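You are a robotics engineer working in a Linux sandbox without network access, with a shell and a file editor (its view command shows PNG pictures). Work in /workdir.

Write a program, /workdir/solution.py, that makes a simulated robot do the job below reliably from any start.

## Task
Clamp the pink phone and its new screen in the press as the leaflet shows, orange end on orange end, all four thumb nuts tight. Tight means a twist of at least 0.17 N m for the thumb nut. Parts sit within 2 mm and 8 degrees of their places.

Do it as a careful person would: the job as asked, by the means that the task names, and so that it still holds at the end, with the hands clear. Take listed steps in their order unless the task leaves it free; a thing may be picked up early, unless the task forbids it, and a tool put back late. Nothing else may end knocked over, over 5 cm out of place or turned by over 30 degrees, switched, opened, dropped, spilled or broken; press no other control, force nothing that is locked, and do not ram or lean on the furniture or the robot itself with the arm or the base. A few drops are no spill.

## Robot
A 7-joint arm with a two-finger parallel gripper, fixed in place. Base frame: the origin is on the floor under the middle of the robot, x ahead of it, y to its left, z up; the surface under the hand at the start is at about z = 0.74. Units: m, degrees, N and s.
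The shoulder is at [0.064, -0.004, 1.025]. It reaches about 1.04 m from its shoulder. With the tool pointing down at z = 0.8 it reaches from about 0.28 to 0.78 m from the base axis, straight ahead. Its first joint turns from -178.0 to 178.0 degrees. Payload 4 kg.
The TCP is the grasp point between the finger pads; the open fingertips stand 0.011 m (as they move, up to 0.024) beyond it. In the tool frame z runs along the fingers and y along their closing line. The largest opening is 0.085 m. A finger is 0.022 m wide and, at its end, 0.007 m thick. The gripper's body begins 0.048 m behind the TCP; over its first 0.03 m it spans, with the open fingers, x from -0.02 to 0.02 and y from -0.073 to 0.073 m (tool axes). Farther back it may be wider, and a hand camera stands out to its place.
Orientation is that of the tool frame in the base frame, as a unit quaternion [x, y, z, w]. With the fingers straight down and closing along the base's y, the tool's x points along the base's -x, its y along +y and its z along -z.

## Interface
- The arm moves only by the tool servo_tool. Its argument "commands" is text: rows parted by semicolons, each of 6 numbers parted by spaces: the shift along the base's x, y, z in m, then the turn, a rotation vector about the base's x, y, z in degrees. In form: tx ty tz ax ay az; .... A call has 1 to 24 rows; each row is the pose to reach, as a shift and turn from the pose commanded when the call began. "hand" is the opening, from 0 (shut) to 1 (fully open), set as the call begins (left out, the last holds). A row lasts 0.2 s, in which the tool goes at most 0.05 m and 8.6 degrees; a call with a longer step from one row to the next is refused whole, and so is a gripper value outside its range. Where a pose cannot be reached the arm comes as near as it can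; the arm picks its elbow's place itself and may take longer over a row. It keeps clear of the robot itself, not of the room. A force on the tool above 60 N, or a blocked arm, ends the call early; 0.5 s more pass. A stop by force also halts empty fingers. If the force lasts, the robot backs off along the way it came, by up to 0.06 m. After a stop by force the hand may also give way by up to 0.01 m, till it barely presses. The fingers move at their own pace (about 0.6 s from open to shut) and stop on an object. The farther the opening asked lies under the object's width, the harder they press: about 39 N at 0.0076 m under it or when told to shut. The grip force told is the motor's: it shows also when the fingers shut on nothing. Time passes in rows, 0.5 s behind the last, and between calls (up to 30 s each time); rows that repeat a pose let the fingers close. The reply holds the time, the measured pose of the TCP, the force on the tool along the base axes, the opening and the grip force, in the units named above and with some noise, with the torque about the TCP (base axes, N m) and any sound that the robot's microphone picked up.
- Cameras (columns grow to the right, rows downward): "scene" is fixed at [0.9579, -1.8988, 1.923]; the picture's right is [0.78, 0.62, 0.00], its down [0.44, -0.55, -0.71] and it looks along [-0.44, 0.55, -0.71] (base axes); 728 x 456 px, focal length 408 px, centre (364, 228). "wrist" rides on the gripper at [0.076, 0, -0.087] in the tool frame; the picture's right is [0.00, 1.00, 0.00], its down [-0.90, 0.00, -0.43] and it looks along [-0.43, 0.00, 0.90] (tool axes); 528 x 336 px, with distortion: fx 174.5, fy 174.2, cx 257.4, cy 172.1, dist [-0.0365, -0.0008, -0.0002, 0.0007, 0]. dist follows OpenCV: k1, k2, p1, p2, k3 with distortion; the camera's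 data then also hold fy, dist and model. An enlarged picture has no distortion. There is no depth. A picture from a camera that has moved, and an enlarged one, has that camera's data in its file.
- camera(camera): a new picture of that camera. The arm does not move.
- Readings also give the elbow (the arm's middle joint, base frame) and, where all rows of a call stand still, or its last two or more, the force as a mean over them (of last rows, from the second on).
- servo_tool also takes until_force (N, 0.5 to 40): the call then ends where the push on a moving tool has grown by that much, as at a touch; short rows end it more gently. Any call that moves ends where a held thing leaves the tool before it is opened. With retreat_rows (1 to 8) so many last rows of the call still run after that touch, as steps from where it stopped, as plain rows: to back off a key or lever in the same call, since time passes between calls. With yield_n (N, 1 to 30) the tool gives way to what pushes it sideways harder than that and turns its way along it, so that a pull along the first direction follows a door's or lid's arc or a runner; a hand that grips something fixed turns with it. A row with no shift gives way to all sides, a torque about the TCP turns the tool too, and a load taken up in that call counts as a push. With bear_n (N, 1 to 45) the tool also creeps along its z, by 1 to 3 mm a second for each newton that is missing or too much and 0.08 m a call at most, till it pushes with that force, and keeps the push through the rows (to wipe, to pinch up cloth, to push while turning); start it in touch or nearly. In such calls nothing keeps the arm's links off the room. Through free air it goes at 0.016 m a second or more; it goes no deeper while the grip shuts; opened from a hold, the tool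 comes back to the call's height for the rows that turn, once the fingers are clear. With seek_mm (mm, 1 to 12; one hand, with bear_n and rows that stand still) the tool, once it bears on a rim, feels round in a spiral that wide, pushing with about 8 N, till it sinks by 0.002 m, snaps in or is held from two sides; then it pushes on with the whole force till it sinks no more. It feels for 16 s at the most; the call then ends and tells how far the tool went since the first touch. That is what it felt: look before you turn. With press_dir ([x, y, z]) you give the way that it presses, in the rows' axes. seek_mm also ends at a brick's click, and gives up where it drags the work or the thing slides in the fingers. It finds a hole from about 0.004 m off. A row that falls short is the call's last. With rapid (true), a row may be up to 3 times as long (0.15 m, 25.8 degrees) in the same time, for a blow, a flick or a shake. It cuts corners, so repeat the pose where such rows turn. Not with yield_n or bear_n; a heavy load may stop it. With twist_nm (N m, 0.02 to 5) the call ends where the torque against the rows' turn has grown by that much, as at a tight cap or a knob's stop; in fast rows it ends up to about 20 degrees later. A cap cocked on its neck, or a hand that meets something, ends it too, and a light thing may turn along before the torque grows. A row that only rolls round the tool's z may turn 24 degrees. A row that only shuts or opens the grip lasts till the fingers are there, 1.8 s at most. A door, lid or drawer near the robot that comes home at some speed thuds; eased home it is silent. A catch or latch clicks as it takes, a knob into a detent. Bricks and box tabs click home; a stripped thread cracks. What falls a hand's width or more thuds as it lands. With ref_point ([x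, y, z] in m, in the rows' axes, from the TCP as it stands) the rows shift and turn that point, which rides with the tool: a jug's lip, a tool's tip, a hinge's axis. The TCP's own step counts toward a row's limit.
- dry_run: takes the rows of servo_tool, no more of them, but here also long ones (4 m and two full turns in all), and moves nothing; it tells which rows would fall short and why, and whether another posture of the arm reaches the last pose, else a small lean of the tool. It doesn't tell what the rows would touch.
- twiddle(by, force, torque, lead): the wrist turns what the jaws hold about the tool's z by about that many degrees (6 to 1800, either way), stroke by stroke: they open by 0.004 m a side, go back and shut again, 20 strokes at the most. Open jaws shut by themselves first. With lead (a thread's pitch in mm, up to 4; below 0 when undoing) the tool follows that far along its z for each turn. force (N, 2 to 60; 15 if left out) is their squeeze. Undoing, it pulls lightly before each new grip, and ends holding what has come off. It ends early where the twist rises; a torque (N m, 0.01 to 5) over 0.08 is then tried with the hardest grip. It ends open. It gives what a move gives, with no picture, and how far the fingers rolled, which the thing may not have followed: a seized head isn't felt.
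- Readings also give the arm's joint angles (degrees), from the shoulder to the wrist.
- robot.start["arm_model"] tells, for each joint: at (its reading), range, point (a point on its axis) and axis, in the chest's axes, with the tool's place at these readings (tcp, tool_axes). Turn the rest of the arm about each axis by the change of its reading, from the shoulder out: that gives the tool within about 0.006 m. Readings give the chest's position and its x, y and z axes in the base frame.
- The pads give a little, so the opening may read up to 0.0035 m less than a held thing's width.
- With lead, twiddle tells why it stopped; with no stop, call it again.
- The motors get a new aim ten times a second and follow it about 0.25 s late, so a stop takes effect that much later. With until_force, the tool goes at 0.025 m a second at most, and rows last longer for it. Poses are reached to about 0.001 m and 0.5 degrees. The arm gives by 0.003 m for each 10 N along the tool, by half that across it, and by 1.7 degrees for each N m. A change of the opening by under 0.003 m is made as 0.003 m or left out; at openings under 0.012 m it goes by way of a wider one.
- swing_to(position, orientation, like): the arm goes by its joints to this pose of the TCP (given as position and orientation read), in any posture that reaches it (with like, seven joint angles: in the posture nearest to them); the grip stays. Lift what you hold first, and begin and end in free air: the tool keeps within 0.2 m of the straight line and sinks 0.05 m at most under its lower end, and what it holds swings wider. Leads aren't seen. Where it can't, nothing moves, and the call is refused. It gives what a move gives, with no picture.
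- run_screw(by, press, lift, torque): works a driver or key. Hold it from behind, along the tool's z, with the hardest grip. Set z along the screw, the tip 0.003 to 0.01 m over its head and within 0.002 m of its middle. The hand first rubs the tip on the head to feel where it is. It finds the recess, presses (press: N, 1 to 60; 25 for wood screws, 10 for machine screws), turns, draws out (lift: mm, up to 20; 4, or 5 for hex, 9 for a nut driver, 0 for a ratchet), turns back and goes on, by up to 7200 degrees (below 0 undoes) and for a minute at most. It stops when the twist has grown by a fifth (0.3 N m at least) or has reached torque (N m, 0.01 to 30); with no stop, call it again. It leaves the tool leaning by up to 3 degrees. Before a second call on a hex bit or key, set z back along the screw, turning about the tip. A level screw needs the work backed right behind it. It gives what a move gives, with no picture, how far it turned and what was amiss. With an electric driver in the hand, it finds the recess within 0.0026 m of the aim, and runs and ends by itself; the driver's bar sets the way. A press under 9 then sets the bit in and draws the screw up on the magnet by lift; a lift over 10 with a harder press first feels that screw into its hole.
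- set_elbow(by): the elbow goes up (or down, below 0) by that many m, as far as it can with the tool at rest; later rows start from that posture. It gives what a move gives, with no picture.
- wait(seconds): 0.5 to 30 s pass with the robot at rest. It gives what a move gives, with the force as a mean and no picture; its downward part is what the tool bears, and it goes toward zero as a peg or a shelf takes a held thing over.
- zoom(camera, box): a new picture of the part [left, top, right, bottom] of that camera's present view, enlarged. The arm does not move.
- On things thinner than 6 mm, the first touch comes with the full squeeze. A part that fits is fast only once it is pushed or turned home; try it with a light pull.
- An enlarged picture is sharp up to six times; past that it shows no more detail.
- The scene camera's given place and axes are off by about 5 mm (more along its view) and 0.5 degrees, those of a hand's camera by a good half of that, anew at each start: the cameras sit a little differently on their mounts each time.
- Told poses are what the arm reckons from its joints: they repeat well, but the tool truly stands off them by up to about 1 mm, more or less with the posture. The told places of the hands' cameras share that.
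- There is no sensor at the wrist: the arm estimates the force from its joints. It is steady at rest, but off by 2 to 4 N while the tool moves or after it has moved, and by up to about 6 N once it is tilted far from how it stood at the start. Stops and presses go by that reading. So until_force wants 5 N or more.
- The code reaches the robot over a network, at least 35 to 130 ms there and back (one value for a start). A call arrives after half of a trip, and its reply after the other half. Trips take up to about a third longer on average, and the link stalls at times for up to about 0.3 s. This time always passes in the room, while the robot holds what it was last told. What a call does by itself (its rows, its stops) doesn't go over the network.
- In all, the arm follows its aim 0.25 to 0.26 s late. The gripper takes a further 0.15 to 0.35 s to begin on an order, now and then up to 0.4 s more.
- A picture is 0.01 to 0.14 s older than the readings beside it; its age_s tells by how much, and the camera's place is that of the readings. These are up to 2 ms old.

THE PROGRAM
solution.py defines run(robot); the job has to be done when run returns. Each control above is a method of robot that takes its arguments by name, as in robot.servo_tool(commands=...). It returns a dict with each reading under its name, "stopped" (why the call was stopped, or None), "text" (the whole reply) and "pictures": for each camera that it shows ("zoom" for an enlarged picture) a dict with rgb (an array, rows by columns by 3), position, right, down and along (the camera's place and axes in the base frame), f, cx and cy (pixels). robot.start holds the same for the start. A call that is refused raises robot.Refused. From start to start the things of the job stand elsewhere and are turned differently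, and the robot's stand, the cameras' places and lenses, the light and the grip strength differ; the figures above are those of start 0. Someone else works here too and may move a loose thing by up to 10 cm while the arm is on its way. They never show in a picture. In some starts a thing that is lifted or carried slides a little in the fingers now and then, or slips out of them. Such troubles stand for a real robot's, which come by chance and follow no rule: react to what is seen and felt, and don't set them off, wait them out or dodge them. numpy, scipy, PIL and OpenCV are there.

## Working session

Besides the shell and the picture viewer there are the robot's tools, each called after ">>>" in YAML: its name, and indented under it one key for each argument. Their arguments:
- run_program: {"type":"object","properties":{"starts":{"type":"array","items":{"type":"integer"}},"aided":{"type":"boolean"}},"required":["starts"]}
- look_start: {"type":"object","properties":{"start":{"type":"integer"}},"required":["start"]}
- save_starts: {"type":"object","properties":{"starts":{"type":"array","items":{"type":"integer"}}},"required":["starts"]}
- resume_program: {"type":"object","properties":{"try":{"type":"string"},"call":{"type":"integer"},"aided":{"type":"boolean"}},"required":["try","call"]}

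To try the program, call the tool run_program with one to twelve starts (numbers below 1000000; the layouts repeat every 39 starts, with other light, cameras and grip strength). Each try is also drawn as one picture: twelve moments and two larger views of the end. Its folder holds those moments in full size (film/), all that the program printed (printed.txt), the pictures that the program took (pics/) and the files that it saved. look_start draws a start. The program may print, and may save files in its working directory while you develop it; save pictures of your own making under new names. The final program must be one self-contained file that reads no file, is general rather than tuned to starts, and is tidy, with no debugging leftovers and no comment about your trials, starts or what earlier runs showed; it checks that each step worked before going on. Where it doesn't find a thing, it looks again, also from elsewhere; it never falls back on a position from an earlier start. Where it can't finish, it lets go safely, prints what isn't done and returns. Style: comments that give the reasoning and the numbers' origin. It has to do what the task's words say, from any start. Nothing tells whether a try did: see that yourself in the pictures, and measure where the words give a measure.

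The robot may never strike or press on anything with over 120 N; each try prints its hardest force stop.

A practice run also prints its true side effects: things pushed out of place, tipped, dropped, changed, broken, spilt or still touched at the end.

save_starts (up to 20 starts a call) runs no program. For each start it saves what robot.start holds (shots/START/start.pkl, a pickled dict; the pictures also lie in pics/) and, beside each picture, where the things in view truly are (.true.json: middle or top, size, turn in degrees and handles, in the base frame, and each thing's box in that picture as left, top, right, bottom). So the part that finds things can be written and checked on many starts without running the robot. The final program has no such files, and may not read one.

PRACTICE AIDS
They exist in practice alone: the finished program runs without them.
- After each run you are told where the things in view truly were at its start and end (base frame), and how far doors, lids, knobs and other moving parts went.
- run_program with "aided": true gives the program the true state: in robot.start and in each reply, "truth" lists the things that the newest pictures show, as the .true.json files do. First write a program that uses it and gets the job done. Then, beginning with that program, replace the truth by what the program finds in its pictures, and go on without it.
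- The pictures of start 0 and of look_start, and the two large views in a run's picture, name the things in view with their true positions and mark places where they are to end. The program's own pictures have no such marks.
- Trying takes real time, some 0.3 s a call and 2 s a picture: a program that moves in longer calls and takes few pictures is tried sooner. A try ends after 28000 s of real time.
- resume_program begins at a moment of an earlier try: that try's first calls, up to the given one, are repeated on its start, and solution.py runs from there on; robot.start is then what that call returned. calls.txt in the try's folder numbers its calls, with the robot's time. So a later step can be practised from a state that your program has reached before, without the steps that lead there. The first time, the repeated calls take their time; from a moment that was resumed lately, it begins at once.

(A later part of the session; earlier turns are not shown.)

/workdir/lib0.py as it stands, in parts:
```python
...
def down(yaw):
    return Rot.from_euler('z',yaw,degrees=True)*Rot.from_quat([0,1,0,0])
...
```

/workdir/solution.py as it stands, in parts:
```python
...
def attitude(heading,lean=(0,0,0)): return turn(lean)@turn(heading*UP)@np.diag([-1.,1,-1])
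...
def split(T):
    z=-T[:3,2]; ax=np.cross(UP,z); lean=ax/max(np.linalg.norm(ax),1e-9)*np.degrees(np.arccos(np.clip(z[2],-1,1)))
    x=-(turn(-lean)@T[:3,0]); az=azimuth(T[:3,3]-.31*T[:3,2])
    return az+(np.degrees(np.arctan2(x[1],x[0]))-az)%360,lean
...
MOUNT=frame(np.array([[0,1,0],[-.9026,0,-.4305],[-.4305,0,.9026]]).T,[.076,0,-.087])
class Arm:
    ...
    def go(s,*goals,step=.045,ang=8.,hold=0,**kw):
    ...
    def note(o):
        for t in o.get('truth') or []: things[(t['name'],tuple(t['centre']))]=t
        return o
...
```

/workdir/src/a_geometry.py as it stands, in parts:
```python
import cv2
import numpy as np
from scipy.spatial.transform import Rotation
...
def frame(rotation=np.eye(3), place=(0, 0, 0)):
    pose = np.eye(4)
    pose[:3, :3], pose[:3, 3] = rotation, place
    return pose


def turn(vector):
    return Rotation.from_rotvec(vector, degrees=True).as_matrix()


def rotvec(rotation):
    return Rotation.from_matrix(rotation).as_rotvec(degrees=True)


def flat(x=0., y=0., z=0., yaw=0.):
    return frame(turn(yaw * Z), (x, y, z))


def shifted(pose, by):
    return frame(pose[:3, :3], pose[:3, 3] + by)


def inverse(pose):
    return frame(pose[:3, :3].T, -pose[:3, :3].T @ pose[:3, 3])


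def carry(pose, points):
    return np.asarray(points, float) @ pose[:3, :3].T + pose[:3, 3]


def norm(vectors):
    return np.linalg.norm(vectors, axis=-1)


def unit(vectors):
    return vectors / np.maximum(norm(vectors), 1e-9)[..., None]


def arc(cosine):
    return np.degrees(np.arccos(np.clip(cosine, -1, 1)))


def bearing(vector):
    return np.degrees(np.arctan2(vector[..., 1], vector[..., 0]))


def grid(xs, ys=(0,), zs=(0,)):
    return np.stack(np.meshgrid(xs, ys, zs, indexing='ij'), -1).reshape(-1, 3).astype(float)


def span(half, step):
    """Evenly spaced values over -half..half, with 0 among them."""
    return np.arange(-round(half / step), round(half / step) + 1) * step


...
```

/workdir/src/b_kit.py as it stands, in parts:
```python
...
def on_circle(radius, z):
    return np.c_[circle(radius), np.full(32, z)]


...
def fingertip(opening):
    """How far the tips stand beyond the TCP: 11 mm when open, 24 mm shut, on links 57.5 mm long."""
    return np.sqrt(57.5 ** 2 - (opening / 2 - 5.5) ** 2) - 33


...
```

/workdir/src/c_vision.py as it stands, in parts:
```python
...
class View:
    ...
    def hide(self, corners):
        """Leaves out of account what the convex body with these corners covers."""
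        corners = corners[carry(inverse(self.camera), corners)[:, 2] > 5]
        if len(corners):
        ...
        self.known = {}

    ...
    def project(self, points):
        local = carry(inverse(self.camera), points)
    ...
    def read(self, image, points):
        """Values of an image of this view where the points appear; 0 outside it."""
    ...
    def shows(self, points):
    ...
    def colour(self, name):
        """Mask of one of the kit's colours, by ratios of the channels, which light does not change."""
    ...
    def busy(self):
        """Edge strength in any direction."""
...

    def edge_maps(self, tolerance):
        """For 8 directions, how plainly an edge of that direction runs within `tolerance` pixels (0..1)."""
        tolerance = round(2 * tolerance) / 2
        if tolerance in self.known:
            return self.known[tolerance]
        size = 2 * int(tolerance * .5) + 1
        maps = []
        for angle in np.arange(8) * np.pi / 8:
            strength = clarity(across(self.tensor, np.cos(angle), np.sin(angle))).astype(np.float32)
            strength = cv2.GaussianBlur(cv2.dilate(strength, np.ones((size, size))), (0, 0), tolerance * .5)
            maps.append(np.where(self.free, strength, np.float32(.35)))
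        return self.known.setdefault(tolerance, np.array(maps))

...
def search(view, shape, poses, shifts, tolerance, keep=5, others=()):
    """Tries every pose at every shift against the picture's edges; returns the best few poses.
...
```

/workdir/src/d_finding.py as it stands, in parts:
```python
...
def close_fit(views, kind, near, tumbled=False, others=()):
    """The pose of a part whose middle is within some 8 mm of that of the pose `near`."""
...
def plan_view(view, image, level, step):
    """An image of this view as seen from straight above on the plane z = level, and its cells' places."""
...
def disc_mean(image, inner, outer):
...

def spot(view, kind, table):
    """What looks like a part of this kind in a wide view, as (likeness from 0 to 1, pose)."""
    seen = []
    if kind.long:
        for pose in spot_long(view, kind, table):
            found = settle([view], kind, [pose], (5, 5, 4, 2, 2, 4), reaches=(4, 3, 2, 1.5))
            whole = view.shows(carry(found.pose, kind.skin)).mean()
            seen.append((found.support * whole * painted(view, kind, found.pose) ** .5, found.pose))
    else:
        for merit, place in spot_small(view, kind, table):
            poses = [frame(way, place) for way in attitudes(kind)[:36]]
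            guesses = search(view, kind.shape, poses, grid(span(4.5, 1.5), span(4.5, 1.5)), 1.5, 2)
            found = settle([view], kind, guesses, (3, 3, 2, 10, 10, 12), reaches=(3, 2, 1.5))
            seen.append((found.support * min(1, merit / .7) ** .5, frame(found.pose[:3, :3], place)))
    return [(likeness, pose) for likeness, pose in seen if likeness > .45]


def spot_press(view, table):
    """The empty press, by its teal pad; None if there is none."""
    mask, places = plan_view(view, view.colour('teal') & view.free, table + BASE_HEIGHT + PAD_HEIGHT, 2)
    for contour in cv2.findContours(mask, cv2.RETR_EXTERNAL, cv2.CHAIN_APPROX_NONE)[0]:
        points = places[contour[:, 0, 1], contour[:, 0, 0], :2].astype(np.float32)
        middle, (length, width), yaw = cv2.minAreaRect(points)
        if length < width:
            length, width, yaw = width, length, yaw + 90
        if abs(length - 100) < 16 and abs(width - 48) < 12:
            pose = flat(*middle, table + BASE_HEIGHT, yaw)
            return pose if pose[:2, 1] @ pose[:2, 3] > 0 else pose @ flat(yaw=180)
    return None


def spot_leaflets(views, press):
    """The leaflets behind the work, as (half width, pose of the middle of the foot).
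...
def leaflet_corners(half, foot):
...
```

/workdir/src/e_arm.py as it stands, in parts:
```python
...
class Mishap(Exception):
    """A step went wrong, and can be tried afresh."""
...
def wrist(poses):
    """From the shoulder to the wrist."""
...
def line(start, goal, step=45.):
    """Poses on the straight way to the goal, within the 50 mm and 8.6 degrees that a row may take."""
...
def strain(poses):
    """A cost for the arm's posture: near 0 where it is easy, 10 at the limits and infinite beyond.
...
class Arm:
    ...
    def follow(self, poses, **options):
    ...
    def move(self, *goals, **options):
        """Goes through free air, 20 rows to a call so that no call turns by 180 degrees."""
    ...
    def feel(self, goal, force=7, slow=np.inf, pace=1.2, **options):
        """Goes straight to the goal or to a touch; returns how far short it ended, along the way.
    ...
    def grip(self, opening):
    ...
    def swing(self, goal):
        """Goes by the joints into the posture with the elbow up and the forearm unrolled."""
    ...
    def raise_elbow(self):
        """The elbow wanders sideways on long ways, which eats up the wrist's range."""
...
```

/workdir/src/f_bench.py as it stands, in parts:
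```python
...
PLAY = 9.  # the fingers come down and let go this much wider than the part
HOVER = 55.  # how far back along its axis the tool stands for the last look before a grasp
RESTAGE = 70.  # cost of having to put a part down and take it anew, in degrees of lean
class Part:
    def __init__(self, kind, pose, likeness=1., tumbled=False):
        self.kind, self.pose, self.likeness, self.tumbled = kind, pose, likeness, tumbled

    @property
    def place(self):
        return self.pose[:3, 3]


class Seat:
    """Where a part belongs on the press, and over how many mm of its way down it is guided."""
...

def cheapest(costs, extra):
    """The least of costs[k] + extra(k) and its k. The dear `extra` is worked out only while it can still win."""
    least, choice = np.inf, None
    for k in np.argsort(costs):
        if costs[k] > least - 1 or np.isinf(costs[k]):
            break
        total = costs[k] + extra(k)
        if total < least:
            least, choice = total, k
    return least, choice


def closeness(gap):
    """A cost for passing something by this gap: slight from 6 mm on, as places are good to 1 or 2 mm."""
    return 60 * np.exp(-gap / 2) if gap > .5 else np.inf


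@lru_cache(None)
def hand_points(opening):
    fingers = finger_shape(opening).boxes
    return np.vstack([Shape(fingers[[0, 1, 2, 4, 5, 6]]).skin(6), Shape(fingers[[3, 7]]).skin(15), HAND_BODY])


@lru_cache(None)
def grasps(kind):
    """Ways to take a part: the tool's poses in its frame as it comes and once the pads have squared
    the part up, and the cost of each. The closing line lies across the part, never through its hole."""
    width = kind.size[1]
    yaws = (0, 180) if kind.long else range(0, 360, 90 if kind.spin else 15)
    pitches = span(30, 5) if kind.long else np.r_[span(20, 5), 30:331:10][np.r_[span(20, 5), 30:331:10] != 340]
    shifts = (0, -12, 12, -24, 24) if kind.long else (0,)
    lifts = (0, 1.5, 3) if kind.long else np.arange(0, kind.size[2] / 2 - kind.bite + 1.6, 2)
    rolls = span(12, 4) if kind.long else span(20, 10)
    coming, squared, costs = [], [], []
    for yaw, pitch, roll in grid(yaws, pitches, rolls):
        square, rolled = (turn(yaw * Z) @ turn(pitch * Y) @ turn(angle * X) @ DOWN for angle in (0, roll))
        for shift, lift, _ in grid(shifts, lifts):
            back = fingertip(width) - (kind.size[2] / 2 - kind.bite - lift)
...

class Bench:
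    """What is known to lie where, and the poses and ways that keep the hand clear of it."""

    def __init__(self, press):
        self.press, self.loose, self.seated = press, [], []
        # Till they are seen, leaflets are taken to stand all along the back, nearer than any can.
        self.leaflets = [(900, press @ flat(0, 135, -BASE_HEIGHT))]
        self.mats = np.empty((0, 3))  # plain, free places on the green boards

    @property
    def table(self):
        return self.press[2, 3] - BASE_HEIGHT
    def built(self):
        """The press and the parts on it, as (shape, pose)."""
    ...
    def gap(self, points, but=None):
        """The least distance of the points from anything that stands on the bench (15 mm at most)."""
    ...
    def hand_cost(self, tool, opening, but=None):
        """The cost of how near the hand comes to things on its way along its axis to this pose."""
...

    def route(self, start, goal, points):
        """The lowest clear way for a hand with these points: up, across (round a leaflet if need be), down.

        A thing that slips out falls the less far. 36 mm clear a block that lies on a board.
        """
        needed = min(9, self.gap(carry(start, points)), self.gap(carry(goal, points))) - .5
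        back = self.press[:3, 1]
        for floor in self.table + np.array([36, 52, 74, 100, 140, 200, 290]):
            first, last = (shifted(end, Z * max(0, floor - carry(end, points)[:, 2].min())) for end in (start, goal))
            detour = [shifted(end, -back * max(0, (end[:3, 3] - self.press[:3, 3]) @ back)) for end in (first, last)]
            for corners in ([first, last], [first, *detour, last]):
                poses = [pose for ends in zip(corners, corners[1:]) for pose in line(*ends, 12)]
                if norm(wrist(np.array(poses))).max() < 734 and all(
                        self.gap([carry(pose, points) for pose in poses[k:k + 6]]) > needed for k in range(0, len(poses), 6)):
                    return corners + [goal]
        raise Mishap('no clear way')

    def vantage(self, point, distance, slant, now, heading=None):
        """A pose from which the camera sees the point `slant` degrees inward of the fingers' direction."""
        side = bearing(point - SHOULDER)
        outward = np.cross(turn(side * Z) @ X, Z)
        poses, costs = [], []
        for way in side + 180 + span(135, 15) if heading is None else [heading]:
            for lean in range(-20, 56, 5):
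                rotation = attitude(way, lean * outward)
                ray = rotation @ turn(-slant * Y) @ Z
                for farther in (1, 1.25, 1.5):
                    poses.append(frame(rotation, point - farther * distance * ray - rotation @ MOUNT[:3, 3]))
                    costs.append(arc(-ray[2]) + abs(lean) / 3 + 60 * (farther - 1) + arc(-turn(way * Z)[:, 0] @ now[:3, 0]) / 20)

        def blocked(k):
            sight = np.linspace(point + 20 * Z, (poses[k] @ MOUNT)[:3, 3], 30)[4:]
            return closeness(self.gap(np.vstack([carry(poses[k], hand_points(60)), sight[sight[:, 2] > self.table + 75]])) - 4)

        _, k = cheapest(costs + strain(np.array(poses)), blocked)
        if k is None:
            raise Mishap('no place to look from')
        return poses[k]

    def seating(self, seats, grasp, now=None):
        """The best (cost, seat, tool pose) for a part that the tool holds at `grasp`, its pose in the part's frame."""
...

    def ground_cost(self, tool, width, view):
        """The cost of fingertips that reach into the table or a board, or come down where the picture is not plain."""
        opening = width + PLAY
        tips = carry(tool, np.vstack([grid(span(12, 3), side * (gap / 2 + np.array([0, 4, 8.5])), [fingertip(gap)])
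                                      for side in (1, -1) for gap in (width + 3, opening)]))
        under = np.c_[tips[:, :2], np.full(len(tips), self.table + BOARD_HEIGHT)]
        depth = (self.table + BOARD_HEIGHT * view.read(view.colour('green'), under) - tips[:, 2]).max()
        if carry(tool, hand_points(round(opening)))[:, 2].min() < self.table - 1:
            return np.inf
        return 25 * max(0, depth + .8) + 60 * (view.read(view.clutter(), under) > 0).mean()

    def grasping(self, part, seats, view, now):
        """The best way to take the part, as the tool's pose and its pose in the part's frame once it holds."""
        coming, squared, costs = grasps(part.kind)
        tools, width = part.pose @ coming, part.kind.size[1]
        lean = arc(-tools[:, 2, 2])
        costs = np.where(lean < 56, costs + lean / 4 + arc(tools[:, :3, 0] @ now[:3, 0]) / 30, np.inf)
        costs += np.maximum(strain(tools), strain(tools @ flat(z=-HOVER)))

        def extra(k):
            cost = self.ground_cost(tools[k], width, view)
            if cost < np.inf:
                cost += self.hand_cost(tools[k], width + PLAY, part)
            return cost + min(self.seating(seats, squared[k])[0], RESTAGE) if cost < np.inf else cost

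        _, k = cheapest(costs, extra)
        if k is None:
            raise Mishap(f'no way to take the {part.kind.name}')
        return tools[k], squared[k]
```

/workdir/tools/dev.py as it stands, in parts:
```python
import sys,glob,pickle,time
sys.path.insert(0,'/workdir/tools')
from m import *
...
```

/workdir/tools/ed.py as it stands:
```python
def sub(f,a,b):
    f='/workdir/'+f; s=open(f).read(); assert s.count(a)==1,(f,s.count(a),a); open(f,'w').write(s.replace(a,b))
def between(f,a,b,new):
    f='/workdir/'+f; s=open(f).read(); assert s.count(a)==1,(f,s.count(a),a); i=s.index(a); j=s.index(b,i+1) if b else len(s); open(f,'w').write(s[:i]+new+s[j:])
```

```bash
cd /workdir && python3 - <<'E'
import sys; sys.path.insert(0,'tools')
from ed import *
sub('src/a_geometry.py','import cv2\n','from functools import lru_cache\n\nimport cv2\n')
between('src/f_bench.py','def cheapest(','def closeness(','''def cheapest(costs, *extras):
    """The least of costs[k] plus extra(k) for all extras, and its k (None if all are infinite).

    The extras are dear, so they are worked out only as long as k can still win by 1 or more.
    """
    least, choice = np.inf, None
    for k in np.argsort(costs):
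        total = costs[k]
        if total >= least - 1:
            break
        for extra in extras:
            total += extra(k) if total < least else 0
        if total < least:
            least, choice = total, k
    return least, choice


''')
between('src/f_bench.py','@lru_cache(None)\ndef grasps','class Bench:','''@lru_cache(None)
def grasps(kind):
    """Ways to take a part: the tool's poses in its frame as it comes, the same once the pads have
    squared the part up, and their costs. The pads always close on its sides, never on top and bottom."""
    depth = kind.size[2] / 2 - kind.bite
    if kind.long:
        angles, offsets = grid((0, 180), span(30, 5), span(12, 4)), grid(span(24, 12), (0, 1.5, 3))
    else:
        angles = grid(range(0, 360, 90 if kind.spin else 15), np.r_[-15:16:5, 20:341:10], span(20, 10))
        offsets = grid([0], np.arange(0, depth + 1.6, 2))
    angles, (shift, lift, _) = np.repeat(angles, len(offsets), 0), np.tile(offsets, (len(angles), 1)).T
    back = fingertip(kind.size[1]) - depth + lift
    coming, squared = np.tile(np.eye(4), (2, len(angles), 1, 1))
    for poses, rolled in ((coming, 1), (squared, 0)):
        poses[:, :3, :3] = Rotation.from_euler('ZYX', angles * (1, 1, rolled), degrees=True).as_matrix() @ DOWN
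        poses[:, :3, 3] = shift[:, None] * X - back[:, None] * poses[:, :3, 2]
    return coming, squared, arc(-squared[:, 2, 2]) + 2 * abs(angles[:, 2]) + abs(shift) / 2 + 30 * lift / kind.size[2]


''')
sub('src/f_bench.py','''        self.mats = np.empty((0, 3))  # plain, free places on the green boards
''','''        self.mats = np.empty((0, 3))  # plain, free places on the green boards
        self.risers = []  # (width, pose) of the undersides of long parts that have been taken away
        self.floor = 36.  # the least height of a way: it clears a block that lies on a board
''')
between('src/f_bench.py','    def route(','    def vantage(','''    def route(self, start, goal, points):
        """The lowest clear way for a hand with these points: up, across (round a leaflet if need be), down.

        It keeps low so that a part that slips out does not fall far.
        """
        back = self.press[:3, 1]
        for needed, rise, _ in grid((8, 3), (0, 16, 38, 64, 100, 160, 250)):
            floor = self.table + self.floor + rise
            first, last = (shifted(end, Z * max(0, floor - carry(end, points)[:, 2].min())) for end in (start, goal))
            detour = [shifted(end, -back * max(0, (end[:3, 3] - self.press[:3, 3]) @ back)) for end in (first, last)]
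            for corners in ([first, last], [first, *detour, last]):
                poses = [first] + [pose for ends in zip(corners, corners[1:]) for pose in line(*ends, 12)]
                if norm(wrist(np.array(poses))).max() < 734 and all(
                        self.gap([carry(pose, points) for pose in poses[k:k + 6]]) > needed for k in range(0, len(poses), 6)):
                    return corners + [goal]
        raise Mishap('no clear way')

''')
between('src/f_bench.py','        def blocked(k):','        if k is None:\n            raise Mishap(\'no place to look','''        def hidden(k):
            sight = np.linspace(point, (poses[k] @ MOUNT)[:3, 3], 30)
            return 40 * (self.gap(sight[sight[:, 2] > self.table + 75]) < 3)

        _, k = cheapest(costs + strain(np.array(poses)), hidden,
                        lambda k: closeness(self.gap(carry(poses[k], hand_points(60))) - 4))
''')
between('src/f_bench.py','    def ground_cost(',None,'''    def grasping(self, part, seats, view, now):
        """The best way to take the part, as the tool's pose and its pose in the part's frame once it holds."""
        coming, squared, costs = grasps(part.kind)
        tools, width = part.pose @ coming, part.kind.size[1]
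        lean = arc(-tools[:, 2, 2])
        costs = np.where(lean < 56, costs + lean / 4 + arc(tools[:, :3, 0] @ now[:3, 0]) / 30, np.inf)
        costs += np.maximum(strain(tools), strain(tools @ flat(z=-HOVER)))
        tips = np.vstack([grid(span(12, 3), side * (gap / 2 + np.array([0, 4, 8.5])), [fingertip(gap)])
                          for side in (1, -1) for gap in (width + 3, width + PLAY)])
        clutter, known = view.clutter(carry(part.pose, part.kind.skin + 3 * unit(part.kind.skin))), {}

        def afterwards(k):
            key = (squared[k] if part.kind.spin else squared[k, 2]).round(3).tobytes()
            if key not in known:
                known[key] = min(self.seating(seats, squared[k])[0], RESTAGE)
            return known[key]

        def ground(k):
            """Fingertips should neither reach into the table or a board nor come down where the picture is not plain."""
            points = carry(tools[k], tips)
            under = np.c_[points[:, :2], np.full(len(points), self.table + BOARD_HEIGHT)]
            depth = (self.table + BOARD_HEIGHT * view.read(view.colour('green'), under) - points[:, 2]).max()
            if carry(tools[k], HAND_BODY)[:, 2].min() < self.table + 15:
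                return np.inf
            return 25 * max(0, depth + .8) + 60 * view.read(clutter, under).mean()

        _, k = cheapest(costs, afterwards, ground, lambda k: self.hand_cost(tools[k], width + PLAY, part))
        if k is None:
            raise Mishap(f'no way to take the {part.kind.name}')
        return tools[k], squared[k]

    def resting(self, kind, grasp, now):
        """Where to put down a held part so that it can be taken better, as its pose.

        A long part goes back on a riser. A small one goes on a free place of a board: upright if
        the grasp allows it, else on its side, which is half way there.
        """
        if kind.long:
            poses = [riser @ flat(z=kind.size[2] / 2, yaw=yaw) for width, riser in self.risers for yaw in (0, 180)
                     if width == kind.size[1]]
        else:
            closing, poses = unit(grasp[:3, 1] * (1, 1, 0)), []
            mats = self.mats[np.argsort(norm(self.mats - self.press[:3, 3]))[:400:8]]
            for tilt, yaw, _ in grid((0, -90, 90), range(0, 360, 30)):
                rotation = turn(yaw * Z) @ turn(tilt * closing)
                poses += [frame(rotation, mat - Z * (kind.skin @ rotation.T)[:, 2].min()) for mat in mats]
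        poses = np.reshape(poses, (-1, 4, 4))
        tools, room = poses @ grasp, kind.shape.radius + 22
        upright = np.array([frame(attitude(bearing(pose[:3, 3] - SHOULDER) + 180), pose[:3, 3] + HOVER * Z) for pose in poses])
        lean = arc(-tools[:, 2, 2])
        costs = np.where(lean < 56, arc(poses[:, 2, 2]) + lean / 4 + norm(poses[:, :3, 3] - now[:3, 3]) / 50, np.inf)
        _, k = cheapest(costs + strain(tools) + strain(upright.reshape(-1, 4, 4)),
                        lambda k: closeness(carry(tools[k], HAND_BODY)[:, 2].min() - self.table - 15),
                        lambda k: closeness(self.gap(poses[k][:3, 3] + on_circle(1, 0) * np.linspace(0, room, 4)[:, None, None])
                                            if not kind.long else self.gap(carry(poses[k], kind.skin))),
                        lambda k: self.hand_cost(tools[k], kind.size[1] + PLAY))
        if k is None:
            raise Mishap(f'no place to put the {kind.name} down')
        return poses[k]
''')
sub('src/c_vision.py','''    def edge_maps(self, tolerance):''','''    def clutter(self, known):
        """Mask of the plain edges in the picture, less those within the outline of the `known` points."""
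        mask = (self.busy() > 5).astype(np.uint8) & self.free
        return cv2.fillConvexPoly(mask, cv2.convexHull(self.project(known).astype(np.int32)), 0)

    def edge_maps(self, tolerance):''')
sub('src/d_finding.py','''            seen.append((found.support * min(1, merit / .7) ** .5, frame(found.pose[:3, :3], place)))''',
'''            likeness = found.support * min(1, merit / .7) ** .5
            # The fit is surer of the place, the patch of the height: slide along the line of sight.
            eye = view.camera[:3, 3]
            middle = eye + (found.pose[:3, 3] - eye) * (place[2] - eye[2]) / (found.pose[2, 3] - eye[2])
            if likeness > .45:
                seen.append((likeness, frame(found.pose[:3, :3], middle)))
            elif tumbled:
                seen.append((.45 + .1 * merit, frame(place=place)))''')
sub('src/d_finding.py','def spot(view, kind, table):','def spot(view, kind, table, tumbled=False):')
sub('src/d_finding.py','def spot_press(','''def spot_mats(view, table):
    """Places on the green boards with nothing within 28 mm."""
    plain, places = plan_view(view, view.colour('green') & view.free & (view.busy() < 4), table + BOARD_HEIGHT, 4)
    return places[::2, ::2][disc_mean(plain, 0, 7)[::2, ::2] > .97]


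def spot_press(''')
E
cat > src/g_job.py <<'E'


# ---------------------------------------------------------------- the job
# The leaflet's steps in its order. Heights are those of the undersides over the base: the pad,
# then each layer on the last. The orange ends point along x; the nuts go on crosswise.

STEPS = (
    [Seat(BLOCK, 64.9 * x, 31.9 * y, 0, 90 * k, guided=9.6) for k, (x, y) in enumerate(CORNERS)],
    [Seat(PHONE, 0, 0, 5, 0, guided=14)],
    [Seat(SCREEN, 0, 0, 12, 0, guided=7)],
    [Seat(PLATE, 0, 0, 14.6, 0, guided=4.4)],
    [Seat(BAR, x, 0, 24.7, 90, guided=24.7) for x in (-36, 36)],
    [Seat(BUFFER, *stud, 32.7, 0, guided=16.7) for stud in STUDS],
    *([Seat(NUT, *STUDS[k], 43, 0, guided=6.4)] for k in (0, 2, 1, 3)))
SEATS = [seat for step in STEPS for seat in step]
TABLE = 740.  # roughly; the press is then felt for
TWIST = .24  # N m: 0.17 is asked, and the wrist only estimates it


class Job:
    def __init__(self, robot):
        self.arm, self.bench = Arm(robot), None
        self.held, self.grasp = None, None  # the kind in the fingers, and the tool's pose in that part's frame
        self.strays = []  # (place, tumbled): a part has left this place and is to be looked for round it

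    def missing(self):
        return [seat for seat in SEATS if not self.bench or seat not in self.bench.seated]

    # ---- getting about

    def travel(self, goal, opening=None):
        arm, options = self.arm, {}
        points = hand_points(round(max(arm.opening, opening or 0)))
        if self.held:
            points = np.vstack([points, carry(inverse(self.grasp), self.held.skin)])
        way = self.bench.route(arm.pose, goal, points)
        if opening:  # the fingers move only once they are clear of what they have let go
            arm.move(way.pop(0))
            options['hand'] = opening / FULL_OPENING
        arm.move(*way, **options)
        arm.raise_elbow()

    def look(self, point, half):
        view = self.arm.look(point, half)
        for leaflet in self.bench.leaflets_seen:
            view.hide(leaflet_corners(*leaflet))
        return view

    def visit(self, point, distance, slant, half, heading=None, opening=None):
        self.travel(self.bench.vantage(point, distance, slant, self.arm.pose, heading), opening)
        return self.look(point, half)

    # ---- finding the work

    def find_press(self):
        """Looks about from where the hand starts, high over the bench and the leaflets."""
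        arm = self.arm
        side = bearing(arm.pose[:3, 3] - SHOULDER)
        out = turn(side * Z) @ X
        place = SHOULDER + 420 * out + 55 * Z
        arm.swing(frame(attitude(side + 180), place))
        for roll, lean in ((0, 10 * np.cross(out, Z)), (0, 35 * np.cross(out, Z)), (-60, 30 * out), (60, -30 * out)):
            arm.move(frame(attitude(side + 180 + roll, lean), place))
            press = spot_press(arm.look((arm.pose @ MOUNT @ flat(z=400))[:3, 3], 400), TABLE)
            if press is not None:
                self.bench = Bench(press)
                return
        raise Mishap('the press is not in sight')

    def measure_press(self):
        """Fixes the press's pose and the camera's error together, from five sides and a touch on its pad."""
        arm, bench = self.arm, self.bench
        bench.floor += 250
        view = self.visit(bench.press[:3, 3], 330, 12, 150, bearing(bench.press[:3, 0]) + 270)
        bench.floor -= 250
        press = spot_press(view, bench.table)
        if press is None:
            raise Mishap('the press is not where it seemed')
        bench.press, yaw = press, bearing(press[:3, 0])
        grey = np.median(view.read(view.rgb, carry(press, grid(span(90, 6), (-75, -55, 55, 75)))), axis=0)
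        arm.lens.white = (grey / grey.mean()).astype(np.float32)
        views = [self.visit(press[:3, 3], *((280, -5) if way % 90 else (200, 20)), 85, yaw + way) for way in range(180, 361, 45)]
        press = search(views[2], PRESS, [press @ flat(yaw=by) for by in span(4, 2)], grid(span(12, 2), span(12, 2)), 2)[0]
        pad = frame(attitude(yaw + 360), press[:3, 3] + (PAD_HEIGHT + fingertip(0)) * Z)
        self.travel(shifted(pad, 25 * Z), opening=.01)
        if arm.feel(shifted(pad, -20 * Z), force=6, pace=2) < 2:
            raise Mishap('the pad was not felt')
        arm.move(shifted(arm.pose, 6 * Z))
        arm.feel(shifted(arm.pose, -9 * Z), force=6, pace=.5)
        press[2, 3] = arm.pose[2, 3] - fingertip(0) - PAD_HEIGHT + .35  # the soft pad gives by that much
        found = fit(views, PRESS, press, (10, 10, .1, .3, .3, 3), (6, 5, 4, 3, 2, 1.5, 1, 1, .7, .7), calibrate=True)
        if found.support < .45:
            arm.lens.error = np.eye(4)
            raise Mishap('the press does not match its pictures')
        bench.press = flat(*found.pose[:3, 3], bearing(found.pose[:3, 0]))

    def survey(self, wider=False):
        """Pictures of the bench round the press; the last looks past the right edge of its leaflet."""
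        bench = self.bench
        tiles = [(-170, 60), (-170, -125), (60, -125), (60, 60), (280, -125), (280, 60), (330, 230)]
        if wider:
            tiles = [(-190, 150), (-190, -40), (-60, -200), (170, -200), (170, -30), (380, -30), (280, 260)]
        views = [self.visit(carry(bench.press, (*tile, -BASE_HEIGHT)), 380, 12, 190 if wider else 150,
                            bearing(bench.press[:3, 0]) + 270, opening=40) for tile in tiles]
        if not bench.leaflets_seen:
            leaflets = spot_leaflets(views, bench.press)
            bench.leaflets_seen = leaflets
            bench.leaflets = leaflets or bench.leaflets
            for view in views:
                for leaflet in leaflets:
                    view.hide(leaflet_corners(*leaflet))
        bench.mats = np.vstack([spot_mats(view, bench.table) for view in views])
        bench.loose = []
        self.take_stock(views, {seat.kind for seat in self.missing()}, wider)

    def take_stock(self, views, kinds, tumbled):
        """Adds what the views show of these kinds to the loose parts, the likeliest first."""
        bench = self.bench
        for kind in kinds:
            seen = []
            for view in views:
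                view = view.without([carry(bench.press @ seat.pose, seat.kind.skin) for seat in bench.seated
                                     if seat.kind is kind or kind.long and seat.kind.long])
                seen += spot(view, kind, bench.table, tumbled)
            for likeness, pose in sorted(seen, key=lambda sighting: -sighting[0]):
                rivals = [part for part in bench.loose if part.kind is kind]
                if all(norm((part.place - pose[:3, 3])[:2]) > .8 * kind.size[1] for part in rivals):
                    bench.loose.append(Part(kind, pose, likeness, tumbled))
            # There are only so many of each: the rest are look-alikes.
            count = sum(seat.kind is kind for seat in self.missing())
            for part in sorted((part for part in bench.loose if part.kind is kind), key=lambda part: -part.likeness)[count:]:
                bench.loose.remove(part)

    def choose(self, kind):
        """The next part of this kind. One that has strayed is looked for first, as it may be in the way."""
        bench = self.bench
        while self.strays:
            place, tumbled = self.strays.pop()
            self.take_stock([self.visit(np.r_[place[:2], bench.table], 330, 5, 150, opening=40)], [kind], tumbled)
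        for wider in (False, True, None):
            parts = [part for part in bench.loose if part.kind is kind]
            if parts:
                return max(parts, key=lambda part: part.likeness + part.tumbled)
            if wider is not None:
                self.survey(wider)
        raise Mishap(f'no {kind.name} is in sight')

    # ---- taking a part

    def locate(self, part, views):
        """Fits the part to close pictures; it has strayed if the newest does not show it there."""
        kind, table = part.kind, self.bench.table
        found = close_fit(views, kind, part.pose, part.tumbled)
        if found.support < .5 or fit(views[-1:], kind.shape, found.pose, [.3] * 6, [.7]).support < .45:
            self.bench.loose.remove(part)
            self.strays.append((part.place, part.tumbled))
            raise Mishap(f'the {kind.name} is not where it was')
        pose = found.pose
        if kind is BUFFER and pose[2, 2] < 0:  # it is the same either way up
            pose = pose @ frame(turn(180 * X))
        # What lies flat lies on a known level, which is surer than the pictures' depth.
        levels = table + kind.size[2] / 2 + np.array([0, BOARD_HEIGHT] + [RISER_HEIGHT] * kind.long)
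        level = levels[np.abs(levels - pose[2, 3]).argmin()]
        if arc(pose[2, 2]) < (10 if len(views) == 1 else 3.5) and abs(level - pose[2, 3]) < 2.6:
            pose = flat(*pose[:2, 3], level, bearing(pose[:3, 0]))
            pose = fit(views, kind.shape, pose, (2, 2, .01, .01, .01, 2), (1.5, 1, .7, .5)).pose
        part.pose = pose

    def take(self, part, seats):
        """Looks from above, then from where the hand will come down, and grips."""
        arm, bench, kind = self.arm, self.bench, part.kind
        width, radius = kind.size[1], kind.shape.radius
        views = [self.visit(part.place, 200, 0, max(45, radius + 15), opening=width + PLAY)]
        self.locate(part, views)
        tool, grasp = bench.grasping(part, seats, views[0], arm.pose)
        for _ in range(3):
            self.travel(tool @ flat(z=-HOVER))
            views[1:] = [self.look(part.place, radius + 12)]
            self.locate(part, views)
            tool, grasp = bench.grasping(part, seats, views[0], arm.pose)
            if norm(rotvec(tool[:3, :3] @ arm.pose[:3, :3].T)) < 20:
                break
        self.travel(tool @ flat(z=-HOVER))
        short = arm.feel(tool, force=8, slow=kind.size[2] + 5, pace=2)
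        if short > 1:  # a fingertip has met something: grip just above it, if enough of the part is left
            arm.move(arm.pose @ flat(z=-1.5))
        error = (inverse(tool) @ arm.pose)[:3, 3]
        if short < kind.size[2] - kind.bite - 4:
            arm.grip(width - 4)  # 4 mm under the width presses with some 19 N
        if arm.squeeze < 8 or abs(arm.opening - width) > 3.5:
            arm.grip(width + PLAY)
            arm.move(tool @ flat(z=-HOVER))
            part.tumbled = True
            raise Mishap(f'the fingers missed the {kind.name}')
        bench.loose.remove(part)
        if kind.long and abs(part.place[2] - kind.size[2] / 2 - bench.table - RISER_HEIGHT) < .5:
            bench.risers.append((width, part.pose @ flat(z=-kind.size[2] / 2)))
        self.held, self.grasp = kind, grasp @ flat(error[0], 0, error[2])

    def check_grasp(self):
        """Measures how the part lies in the fingers: it may have slid along the pads or swung between them."""
        arm, kind = self.arm, self.held
        expected, axes = arm.pose @ inverse(self.grasp), arm.pose[:3, :3]
        view = arm.look(expected[:3, 3], kind.shape.radius + 8)
        kept = fit([view], kind.shape, expected, (1.5, .5, .3, .5, 1, 1), (1.5, 1, .7, .5), axes=axes)
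        poses = [frame(turn(swing * axes[:, 1]) @ expected[:3, :3], expected[:3, 3]) for swing in span(30, 2 if kind.long else 5)]
        guesses = search(view, kind.shape, poses, grid(span(12, 1), [0], range(-4, 13)) @ axes.T, 1)
        slid = settle([view], kind, guesses, (2, .5, 2, .5, 4, 1), axes=axes, reaches=(1.5, 1, .7, .5))
        found = slid if slid.score > kept.score + .15 * abs(kept.score) + 3 else kept
        if found.support < .4:
            raise Mishap(f'the {kind.name} cannot be made out in the fingers')
        self.grasp = inverse(found.pose) @ arm.pose

    def let_go(self):
        kind, self.held = self.held, None
        self.arm.grip(kind.size[1] + PLAY)

    def put_down(self):
        arm, bench, kind = self.arm, self.bench, self.held
        pose = bench.resting(kind, self.grasp, arm.pose)
        tool = pose @ self.grasp
        self.travel(shifted(tool, 20 * Z))
        arm.feel(shifted(tool, -8 * Z), force=6)
        self.let_go()
        arm.move(arm.pose @ flat(z=-30))
        bench.loose.append(Part(kind, pose, tumbled=True))

    # ---- setting a part in

    def check_press(self, seat):
        """Finds the press anew from the posture that is to set the part in, as the arm's error depends on it."""
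        arm, bench = self.arm, self.bench
        view = self.look((bench.press @ seat.pose)[:3, 3] * .6 + bench.press[:3, 3] * .4, 80)
        others = bench.built()[1:] + [(self.held.shape, arm.pose @ inverse(self.grasp))]
        found = fit([view], PRESS, bench.press, (1, 1, .2, .01, .01, .3), (2, 1.2, .8, .7), others)
        if found.support < .35:
            raise Mishap('the press cannot be made out')
        return found.pose

    def deliver(self, seats):
        """Sets the held part on one of the seats and returns which."""
        arm, bench = self.arm, self.bench
        for attempt in range(3):
            _, seat, tool = bench.seating(seats, self.grasp, arm.pose)
            if seat is None:
                break
            self.travel(shifted(tool, (seat.guided + 12) * Z))
            self.check_grasp()
            press = self.check_press(seat)
            _, seat, tool = bench.seating([seat], self.grasp, arm.pose)
            if seat is None:
                break
            tool = press @ inverse(bench.press) @ tool
            if self.set_in(seat, tool, seek=attempt > 0):
                return seat
            arm.move(shifted(tool, (seat.guided + 12) * Z))
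        kind = self.held
        self.put_down()
        raise Mishap(f'the {kind.name} has to be taken anew')

    def set_in(self, seat, tool, seek):
        """Lowers the part on its seat; tells whether it went in."""
        arm = self.arm
        arm.move(shifted(tool, (seat.guided + 8) * Z))
        beyond = shifted(tool, -1.5 * Z)
        short = arm.feel(beyond) - 1.5
        if seat.kind is NUT:
            return short < seat.guided + 2
        if short > seat.guided - 2.5 and seek:  # it stands on the rim
            arm.follow([arm.pose] * 2, bear_n=10, seek_mm=4)
            short = arm.pose[2, 3] - tool[2, 3]
        if 1.5 < short < seat.guided - 1:  # it is in but rubs: push on from where it has been led to
            arm.feel(shifted(arm.pose, -(short + 1.5) * Z), force=12)
            short = arm.pose[2, 3] - tool[2, 3]
        return short < .45 * seat.guided

    def tighten(self, seat):
        """Turns the nut between the fingers down its stud (1 mm pitch) till the twist has risen."""
        arm = self.arm
        self.held = None
        for _ in range(5):
            stopped = arm.note(arm.robot.twiddle(by=900, lead=1, torque=TWIST))
            if stopped:
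                return 'rose to the torque' in stopped
        return False

    def sits(self, seat):
        """Draws back and looks whether the part lies on its seat."""
        arm, bench, pose = self.arm, self.bench, self.bench.press @ seat.pose
        arm.move(shifted(arm.pose, 45 * Z))
        view = self.look(pose[:3, 3], seat.kind.shape.radius + 12)
        found = fit([view], seat.kind.shape, pose, (.5, .5, 2, 1, 1, 1), (2, 1.2, .7, .7), bench.built())
        return found.support > .45 and norm(found.pose[:3, 3] - pose[:3, 3]) < 1.8

    def mount(self, seats):
        """Brings a part to one of the seats, making good what goes wrong on the way."""
        arm, bench, kind = self.arm, self.bench, seats[0].kind
        if self.held and arm.squeeze < 5:
            print(f'The {kind.name} has slipped out.')
            self.strays.append(((arm.pose @ inverse(self.grasp))[:3, 3], True))
            self.let_go()
        if not self.held:
            self.take(self.choose(kind), seats)
        seat = self.deliver(seats)
        if kind is NUT:
            tight = self.tighten(seat)
        else:
            tight = self.let_go() is None
        if not self.sits(seat) or not tight:
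            bench.loose.append(Part(kind, bench.press @ seat.pose, tumbled=True))
            raise Mishap(f'the {kind.name} is not on its seat')
        bench.seated.append(seat)

    # ---- the whole

    def persist(self, action, *arguments, tries=3):
        for _ in range(tries):
            try:
                return action(*arguments)
            except (Mishap, self.arm.robot.Refused) as mishap:
                print(f'Trying again: {mishap}.')
        raise Unfinished

    def work(self):
        self.persist(self.find_press)
        self.persist(self.measure_press)
        self.persist(self.survey)
        for step in STEPS:
            for _ in step:
                self.persist(self.mount, [seat for seat in step if seat in self.missing()], tries=8)

    def leave(self):
        """Puts down what is held and takes the hand clear."""
        if self.held and self.arm.squeeze > 5:
            self.put_down()
        self.arm.move(shifted(self.arm.pose, 60 * Z))


def run(robot):
    job = Job(robot)
    try:
        job.work()
    except Unfinished:
        print('Not done:', ', '.join(seat.kind.name for seat in job.missing()))
    job.leave()
E
python3 - <<'E'
import sys; sys.path.insert(0,'/workdir/tools')
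from ed import *
sub('src/f_bench.py','''        self.mats = np.empty((0, 3))  # plain''','''        self.leaflets_seen = []
        self.mats = np.empty((0, 3))  # plain''')
sub('src/c_vision.py','''    @property
    def camera(self):''','''    def without(self, bodies):
        """A copy of this view with these convex bodies hidden too."""
        view = copy(self)
        view.free = self.free.copy()
        for corners in bodies:
            view.hide(corners)
        return view

    @property
    def camera(self):''')
sub('src/a_geometry.py','from functools import lru_cache\n','from copy import copy\nfrom functools import lru_cache\n')
E
cat > src/0_head.py <<'E'
"""Clamps a phone and its new screen in the screen press, step by step as its leaflet shows.

Every part is found by fitting its shape to the wrist camera's pictures: first in a survey of the
bench, then from close by before the grasp, again in the fingers over its seat and once more when
it has been let go. Lengths are in mm and angles in degrees; poses are 4 x 4 matrices.
"""
E
cat > src/z_debug.py <<'E'


# ================================================================ DEV ONLY
import pickle, time, traceback
np.set_printoptions(precision=2, suppress=True, linewidth=200)
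class Spy:
    def __init__(s, robot):
        s.r = robot; s.start = robot.start; s.Refused = robot.Refused; s.log = [('start', {}, robot.start)]; s.truth = []; s.n = 0
    def __getattr__(s, name):
        def call(**kw):
            s.n += 1
            try: o = getattr(s.r, name)(**kw)
            except s.Refused as e:
                s.log.append((name, kw, str(e))); D('REFUSED', name, str(e)[:200]); raise
            s.log.append((name, kw, o))
            if name == 'zoom': s.truth = o.get('truth') or []
            if o.get('stopped') and 'as much as was asked' not in o['stopped']: D('  stopped', name, o['stopped'][:150])
            for l in o.get('text', '').split('\n'):
                if 'sound' in l or 'heard' in l: D('  SOUND', l[:100])
            return o
        return call
LINES = []
SPY = None
def D(*a):
    t = '[%d] ' % SPY.n + ' '.join(('%.2f' % x if isinstance(x, (float, np.floating)) else str(x)) for x in a); LINES.append(t)
    if getattr(SPY.r, 'echo', False): _print(t)
_print = print
def print(*a):
    _print('[%d]' % SPY.n, *a); LINES.append('[%d] !! ' % SPY.n + ' '.join(map(str, a)))
NAMES = {'corner block': BLOCK, 'thumb nut': NUT, 'spring buffer': BUFFER, 'clamp bar': BAR, 'open pink phone': PHONE, 'new glass screen': SCREEN, 'pressure plate': PLATE}
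def versus(kind, pose, axes=np.eye(3)):
    ts = [t for t in SPY.truth if NAMES.get(t['name']) is kind]
    if not ts: return ''
    t = min(ts, key=lambda t: norm(np.array(t['centre']) * 1000 - pose[:3, 3]))
    return 'err %s tilt %.0f/%s' % (((pose[:3, 3] - np.array(t['centre']) * 1000) @ axes).round(1), arc(pose[2, 2]), t['tilt'])
def wrap(cls, name, after):
    f = getattr(cls, name)
    def g(*a, **k):
        r = f(*a, **k); after(r, *a, **k); return r
    setattr(cls, name, g)
FITS = []
_fit = fit
def fit(*a, **k):
    r = _fit(*a, **k); FITS.append(r); return r
_settle = settle
SETTLED = []
def settle(*a, **k):
    n = len(FITS); r = _settle(*a, **k); del FITS[n:]; SETTLED.append(r); return r
wrap(Job, 'measure_press', lambda r, j: D('press', j.bench.press[:3, 3], bearing(j.bench.press[:3, 0]), 'support', FITS[-1].support, 'lens', j.arm.lens.error[:3, 3], j.arm.lens.white))
wrap(Job, 'take_stock', lambda r, j, *a: D('stock', [(p.kind.name[-5:], round(p.likeness, 2), *carry(inverse(j.bench.press), p.place)[:2].round().astype(int).tolist()) for p in j.bench.loose if p.kind in a[1]], 'mats', len(j.bench.mats),
     'leaf', [carry(inverse(j.bench.press) @ f, [[-h, 0, 0], [h, 0, 0]])[:, :2].round().astype(int).ravel().tolist() for h, f in j.bench.leaflets]))
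wrap(Job, 'locate', lambda r, j, p, v: D(' locate', p.kind.name, len(v), SETTLED[-1].support, 'raw z', SETTLED[-1].pose[2, 3] - p.pose[2, 3], 'tilt', arc(SETTLED[-1].pose[2, 2]), versus(p.kind, p.pose)))
wrap(Job, 'take', lambda r, j, p, s: D(' took', p.kind.name, 'lean %.0f' % arc(-j.arm.pose[2, 2]), 'pitch %.0f' % arc(-j.grasp[2, 2]), inverse(j.grasp)[:3, 3], j.arm.opening, j.arm.squeeze, np.round(j.arm.reply['joint angles']).astype(int)))
_cg = Job.check_grasp
def cg(j):
    g = j.grasp
    try: _cg(j)
    finally:
        e = j.arm.pose @ inverse(g); A = j.arm.pose[:3, :3]
        f = lambda r: '%s %s %.2f %.0f' % ((r.pose[:3, 3] - e[:3, 3]) @ A, (rotvec(r.pose[:3, :3] @ e[:3, :3].T) @ A).round(1), r.support, r.score) if r.pose is not None else None
        D(' hand kept', f(FITS[-1]), '| slid', f(SETTLED[-1]), versus(j.held, j.arm.pose @ inverse(j.grasp), A))
Job.check_grasp = cg
_cp = Job.check_press
def cp(j, s):
    try: return _cp(j, s)
    finally:
        r = FITS[-1]; D(' press', (inverse(j.bench.press) @ r.pose)[:3, 3], bearing(r.pose[:3, 0]) - bearing(j.bench.press[:3, 0]), r.support)
Job.check_press = cp
wrap(Job, 'set_in', lambda r, j, s, t, seek: D(' set_in', r, (j.arm.pose[:3, 3] - t[:3, 3]), rotvec(j.arm.pose[:3, :3] @ t[:3, :3].T), 'F', j.arm.reply['contact_force']))
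wrap(Job, 'sits', lambda r, j, s: D(' SITS', s.kind.name, r, FITS[-1].support, FITS[-1].pose[:3, 3] - (j.bench.press @ s.pose)[:3, 3], versus(s.kind, j.bench.press @ s.pose)))
wrap(Arm, 'note', lambda r, a, o: D('  twiddle', o['fingers rolled'], o['strokes'], a.pose[:3, 3], o['contact_force']) if 'strokes' in o else None)
_run = run
def run(robot):
    global SPY
    SPY = Spy(robot); t0 = time.process_time()
    try: _run(SPY)
    except Exception: print(traceback.format_exc()[-900:])
    finally:
        if not getattr(robot, 'echo', False):
            open('dev.txt', 'w').write('\n'.join(LINES) + '\n'); pickle.dump(SPY.log, open('log.pkl', 'wb'))
        _print('calls', SPY.n, 'cpu %.0f' % (time.process_time() - t0))
E
cat > tools/build.py <<'E'
"""build.py [final] [extra.py ...]: joins src into solution.py"""
import glob,sys
fs=['/workdir/src/0_head.py']+sorted(glob.glob('/workdir/src/[a-y]_*.py'))
if 'final' not in sys.argv: fs+=['/workdir/src/z_debug.py']+[a for a in sys.argv[1:]]
s=''.join(open(f).read() for f in fs); compile(s,'solution.py','exec'); open('/workdir/solution.py','w').write(s); print(s.count('\n'),'lines')
E
cat > tools/replay.py <<'E'
"""exec-able: rep(run) replays a try's log through the current solution; returns its globals. stop=N raises Stop at call N."""
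import pickle,sys,glob
class Stop(BaseException): pass
class Fake:
    class Refused(Exception): pass
    def __init__(s,run,stop,echo):
        s.L=pickle.load(open(glob.glob(f'/workdir/runs/{run}*/log.pkl')[0] if '_' not in run else f'/workdir/runs/{run}/log.pkl','rb')); s.start=s.L[0][2]; s.i=0; s.stop=stop; s.echo=True
    def __getattr__(s,name):
        def call(**kw):
            s.i+=1
            if s.i>=min(s.stop,len(s.L)) : raise Stop
            n,k,o=s.L[s.i]
            if n!=name: print('DIVERGED at',s.i,n,name); raise Stop
            if isinstance(o,str): raise s.Refused(o)
            return o
        return call
def rep(run,stop=10**9,echo=False,own=True,patch=None):
    g={}; exec(compile(open(f'/workdir/runs/{run}/solution.py' if own else '/workdir/solution.py').read(),'solution.py','exec'),g)
    if not echo: g['_print']=lambda *a:None
    init=g['Job'].__init__
    def i2(j,r): init(j,r); g['JOB']=j
    g['Job'].__init__=i2
    if patch: patch(g)
    f=Fake(run,stop,echo); g['FAKE']=f
    try: g['run'](f)
    except Stop: pass
    return g
E
python3 tools/build.py && python3 -m pyflakes solution.py 2>&1 | head; python3 -c "
import time; t=time.time(); import solution as s; print(time.time()-t)
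for k in (s.BLOCK,s.NUT,s.BUFFER,s.PHONE,s.BAR): print(len(s.grasps(k)[2]))
print(len(s.hand_points(32)), time.time()-t)"
```

```text
1526 lines
python3.13: No module named pyflakes
0.8187007904052734
3200
19200
14400
2730
2730
1194 0.9781231880187988
```

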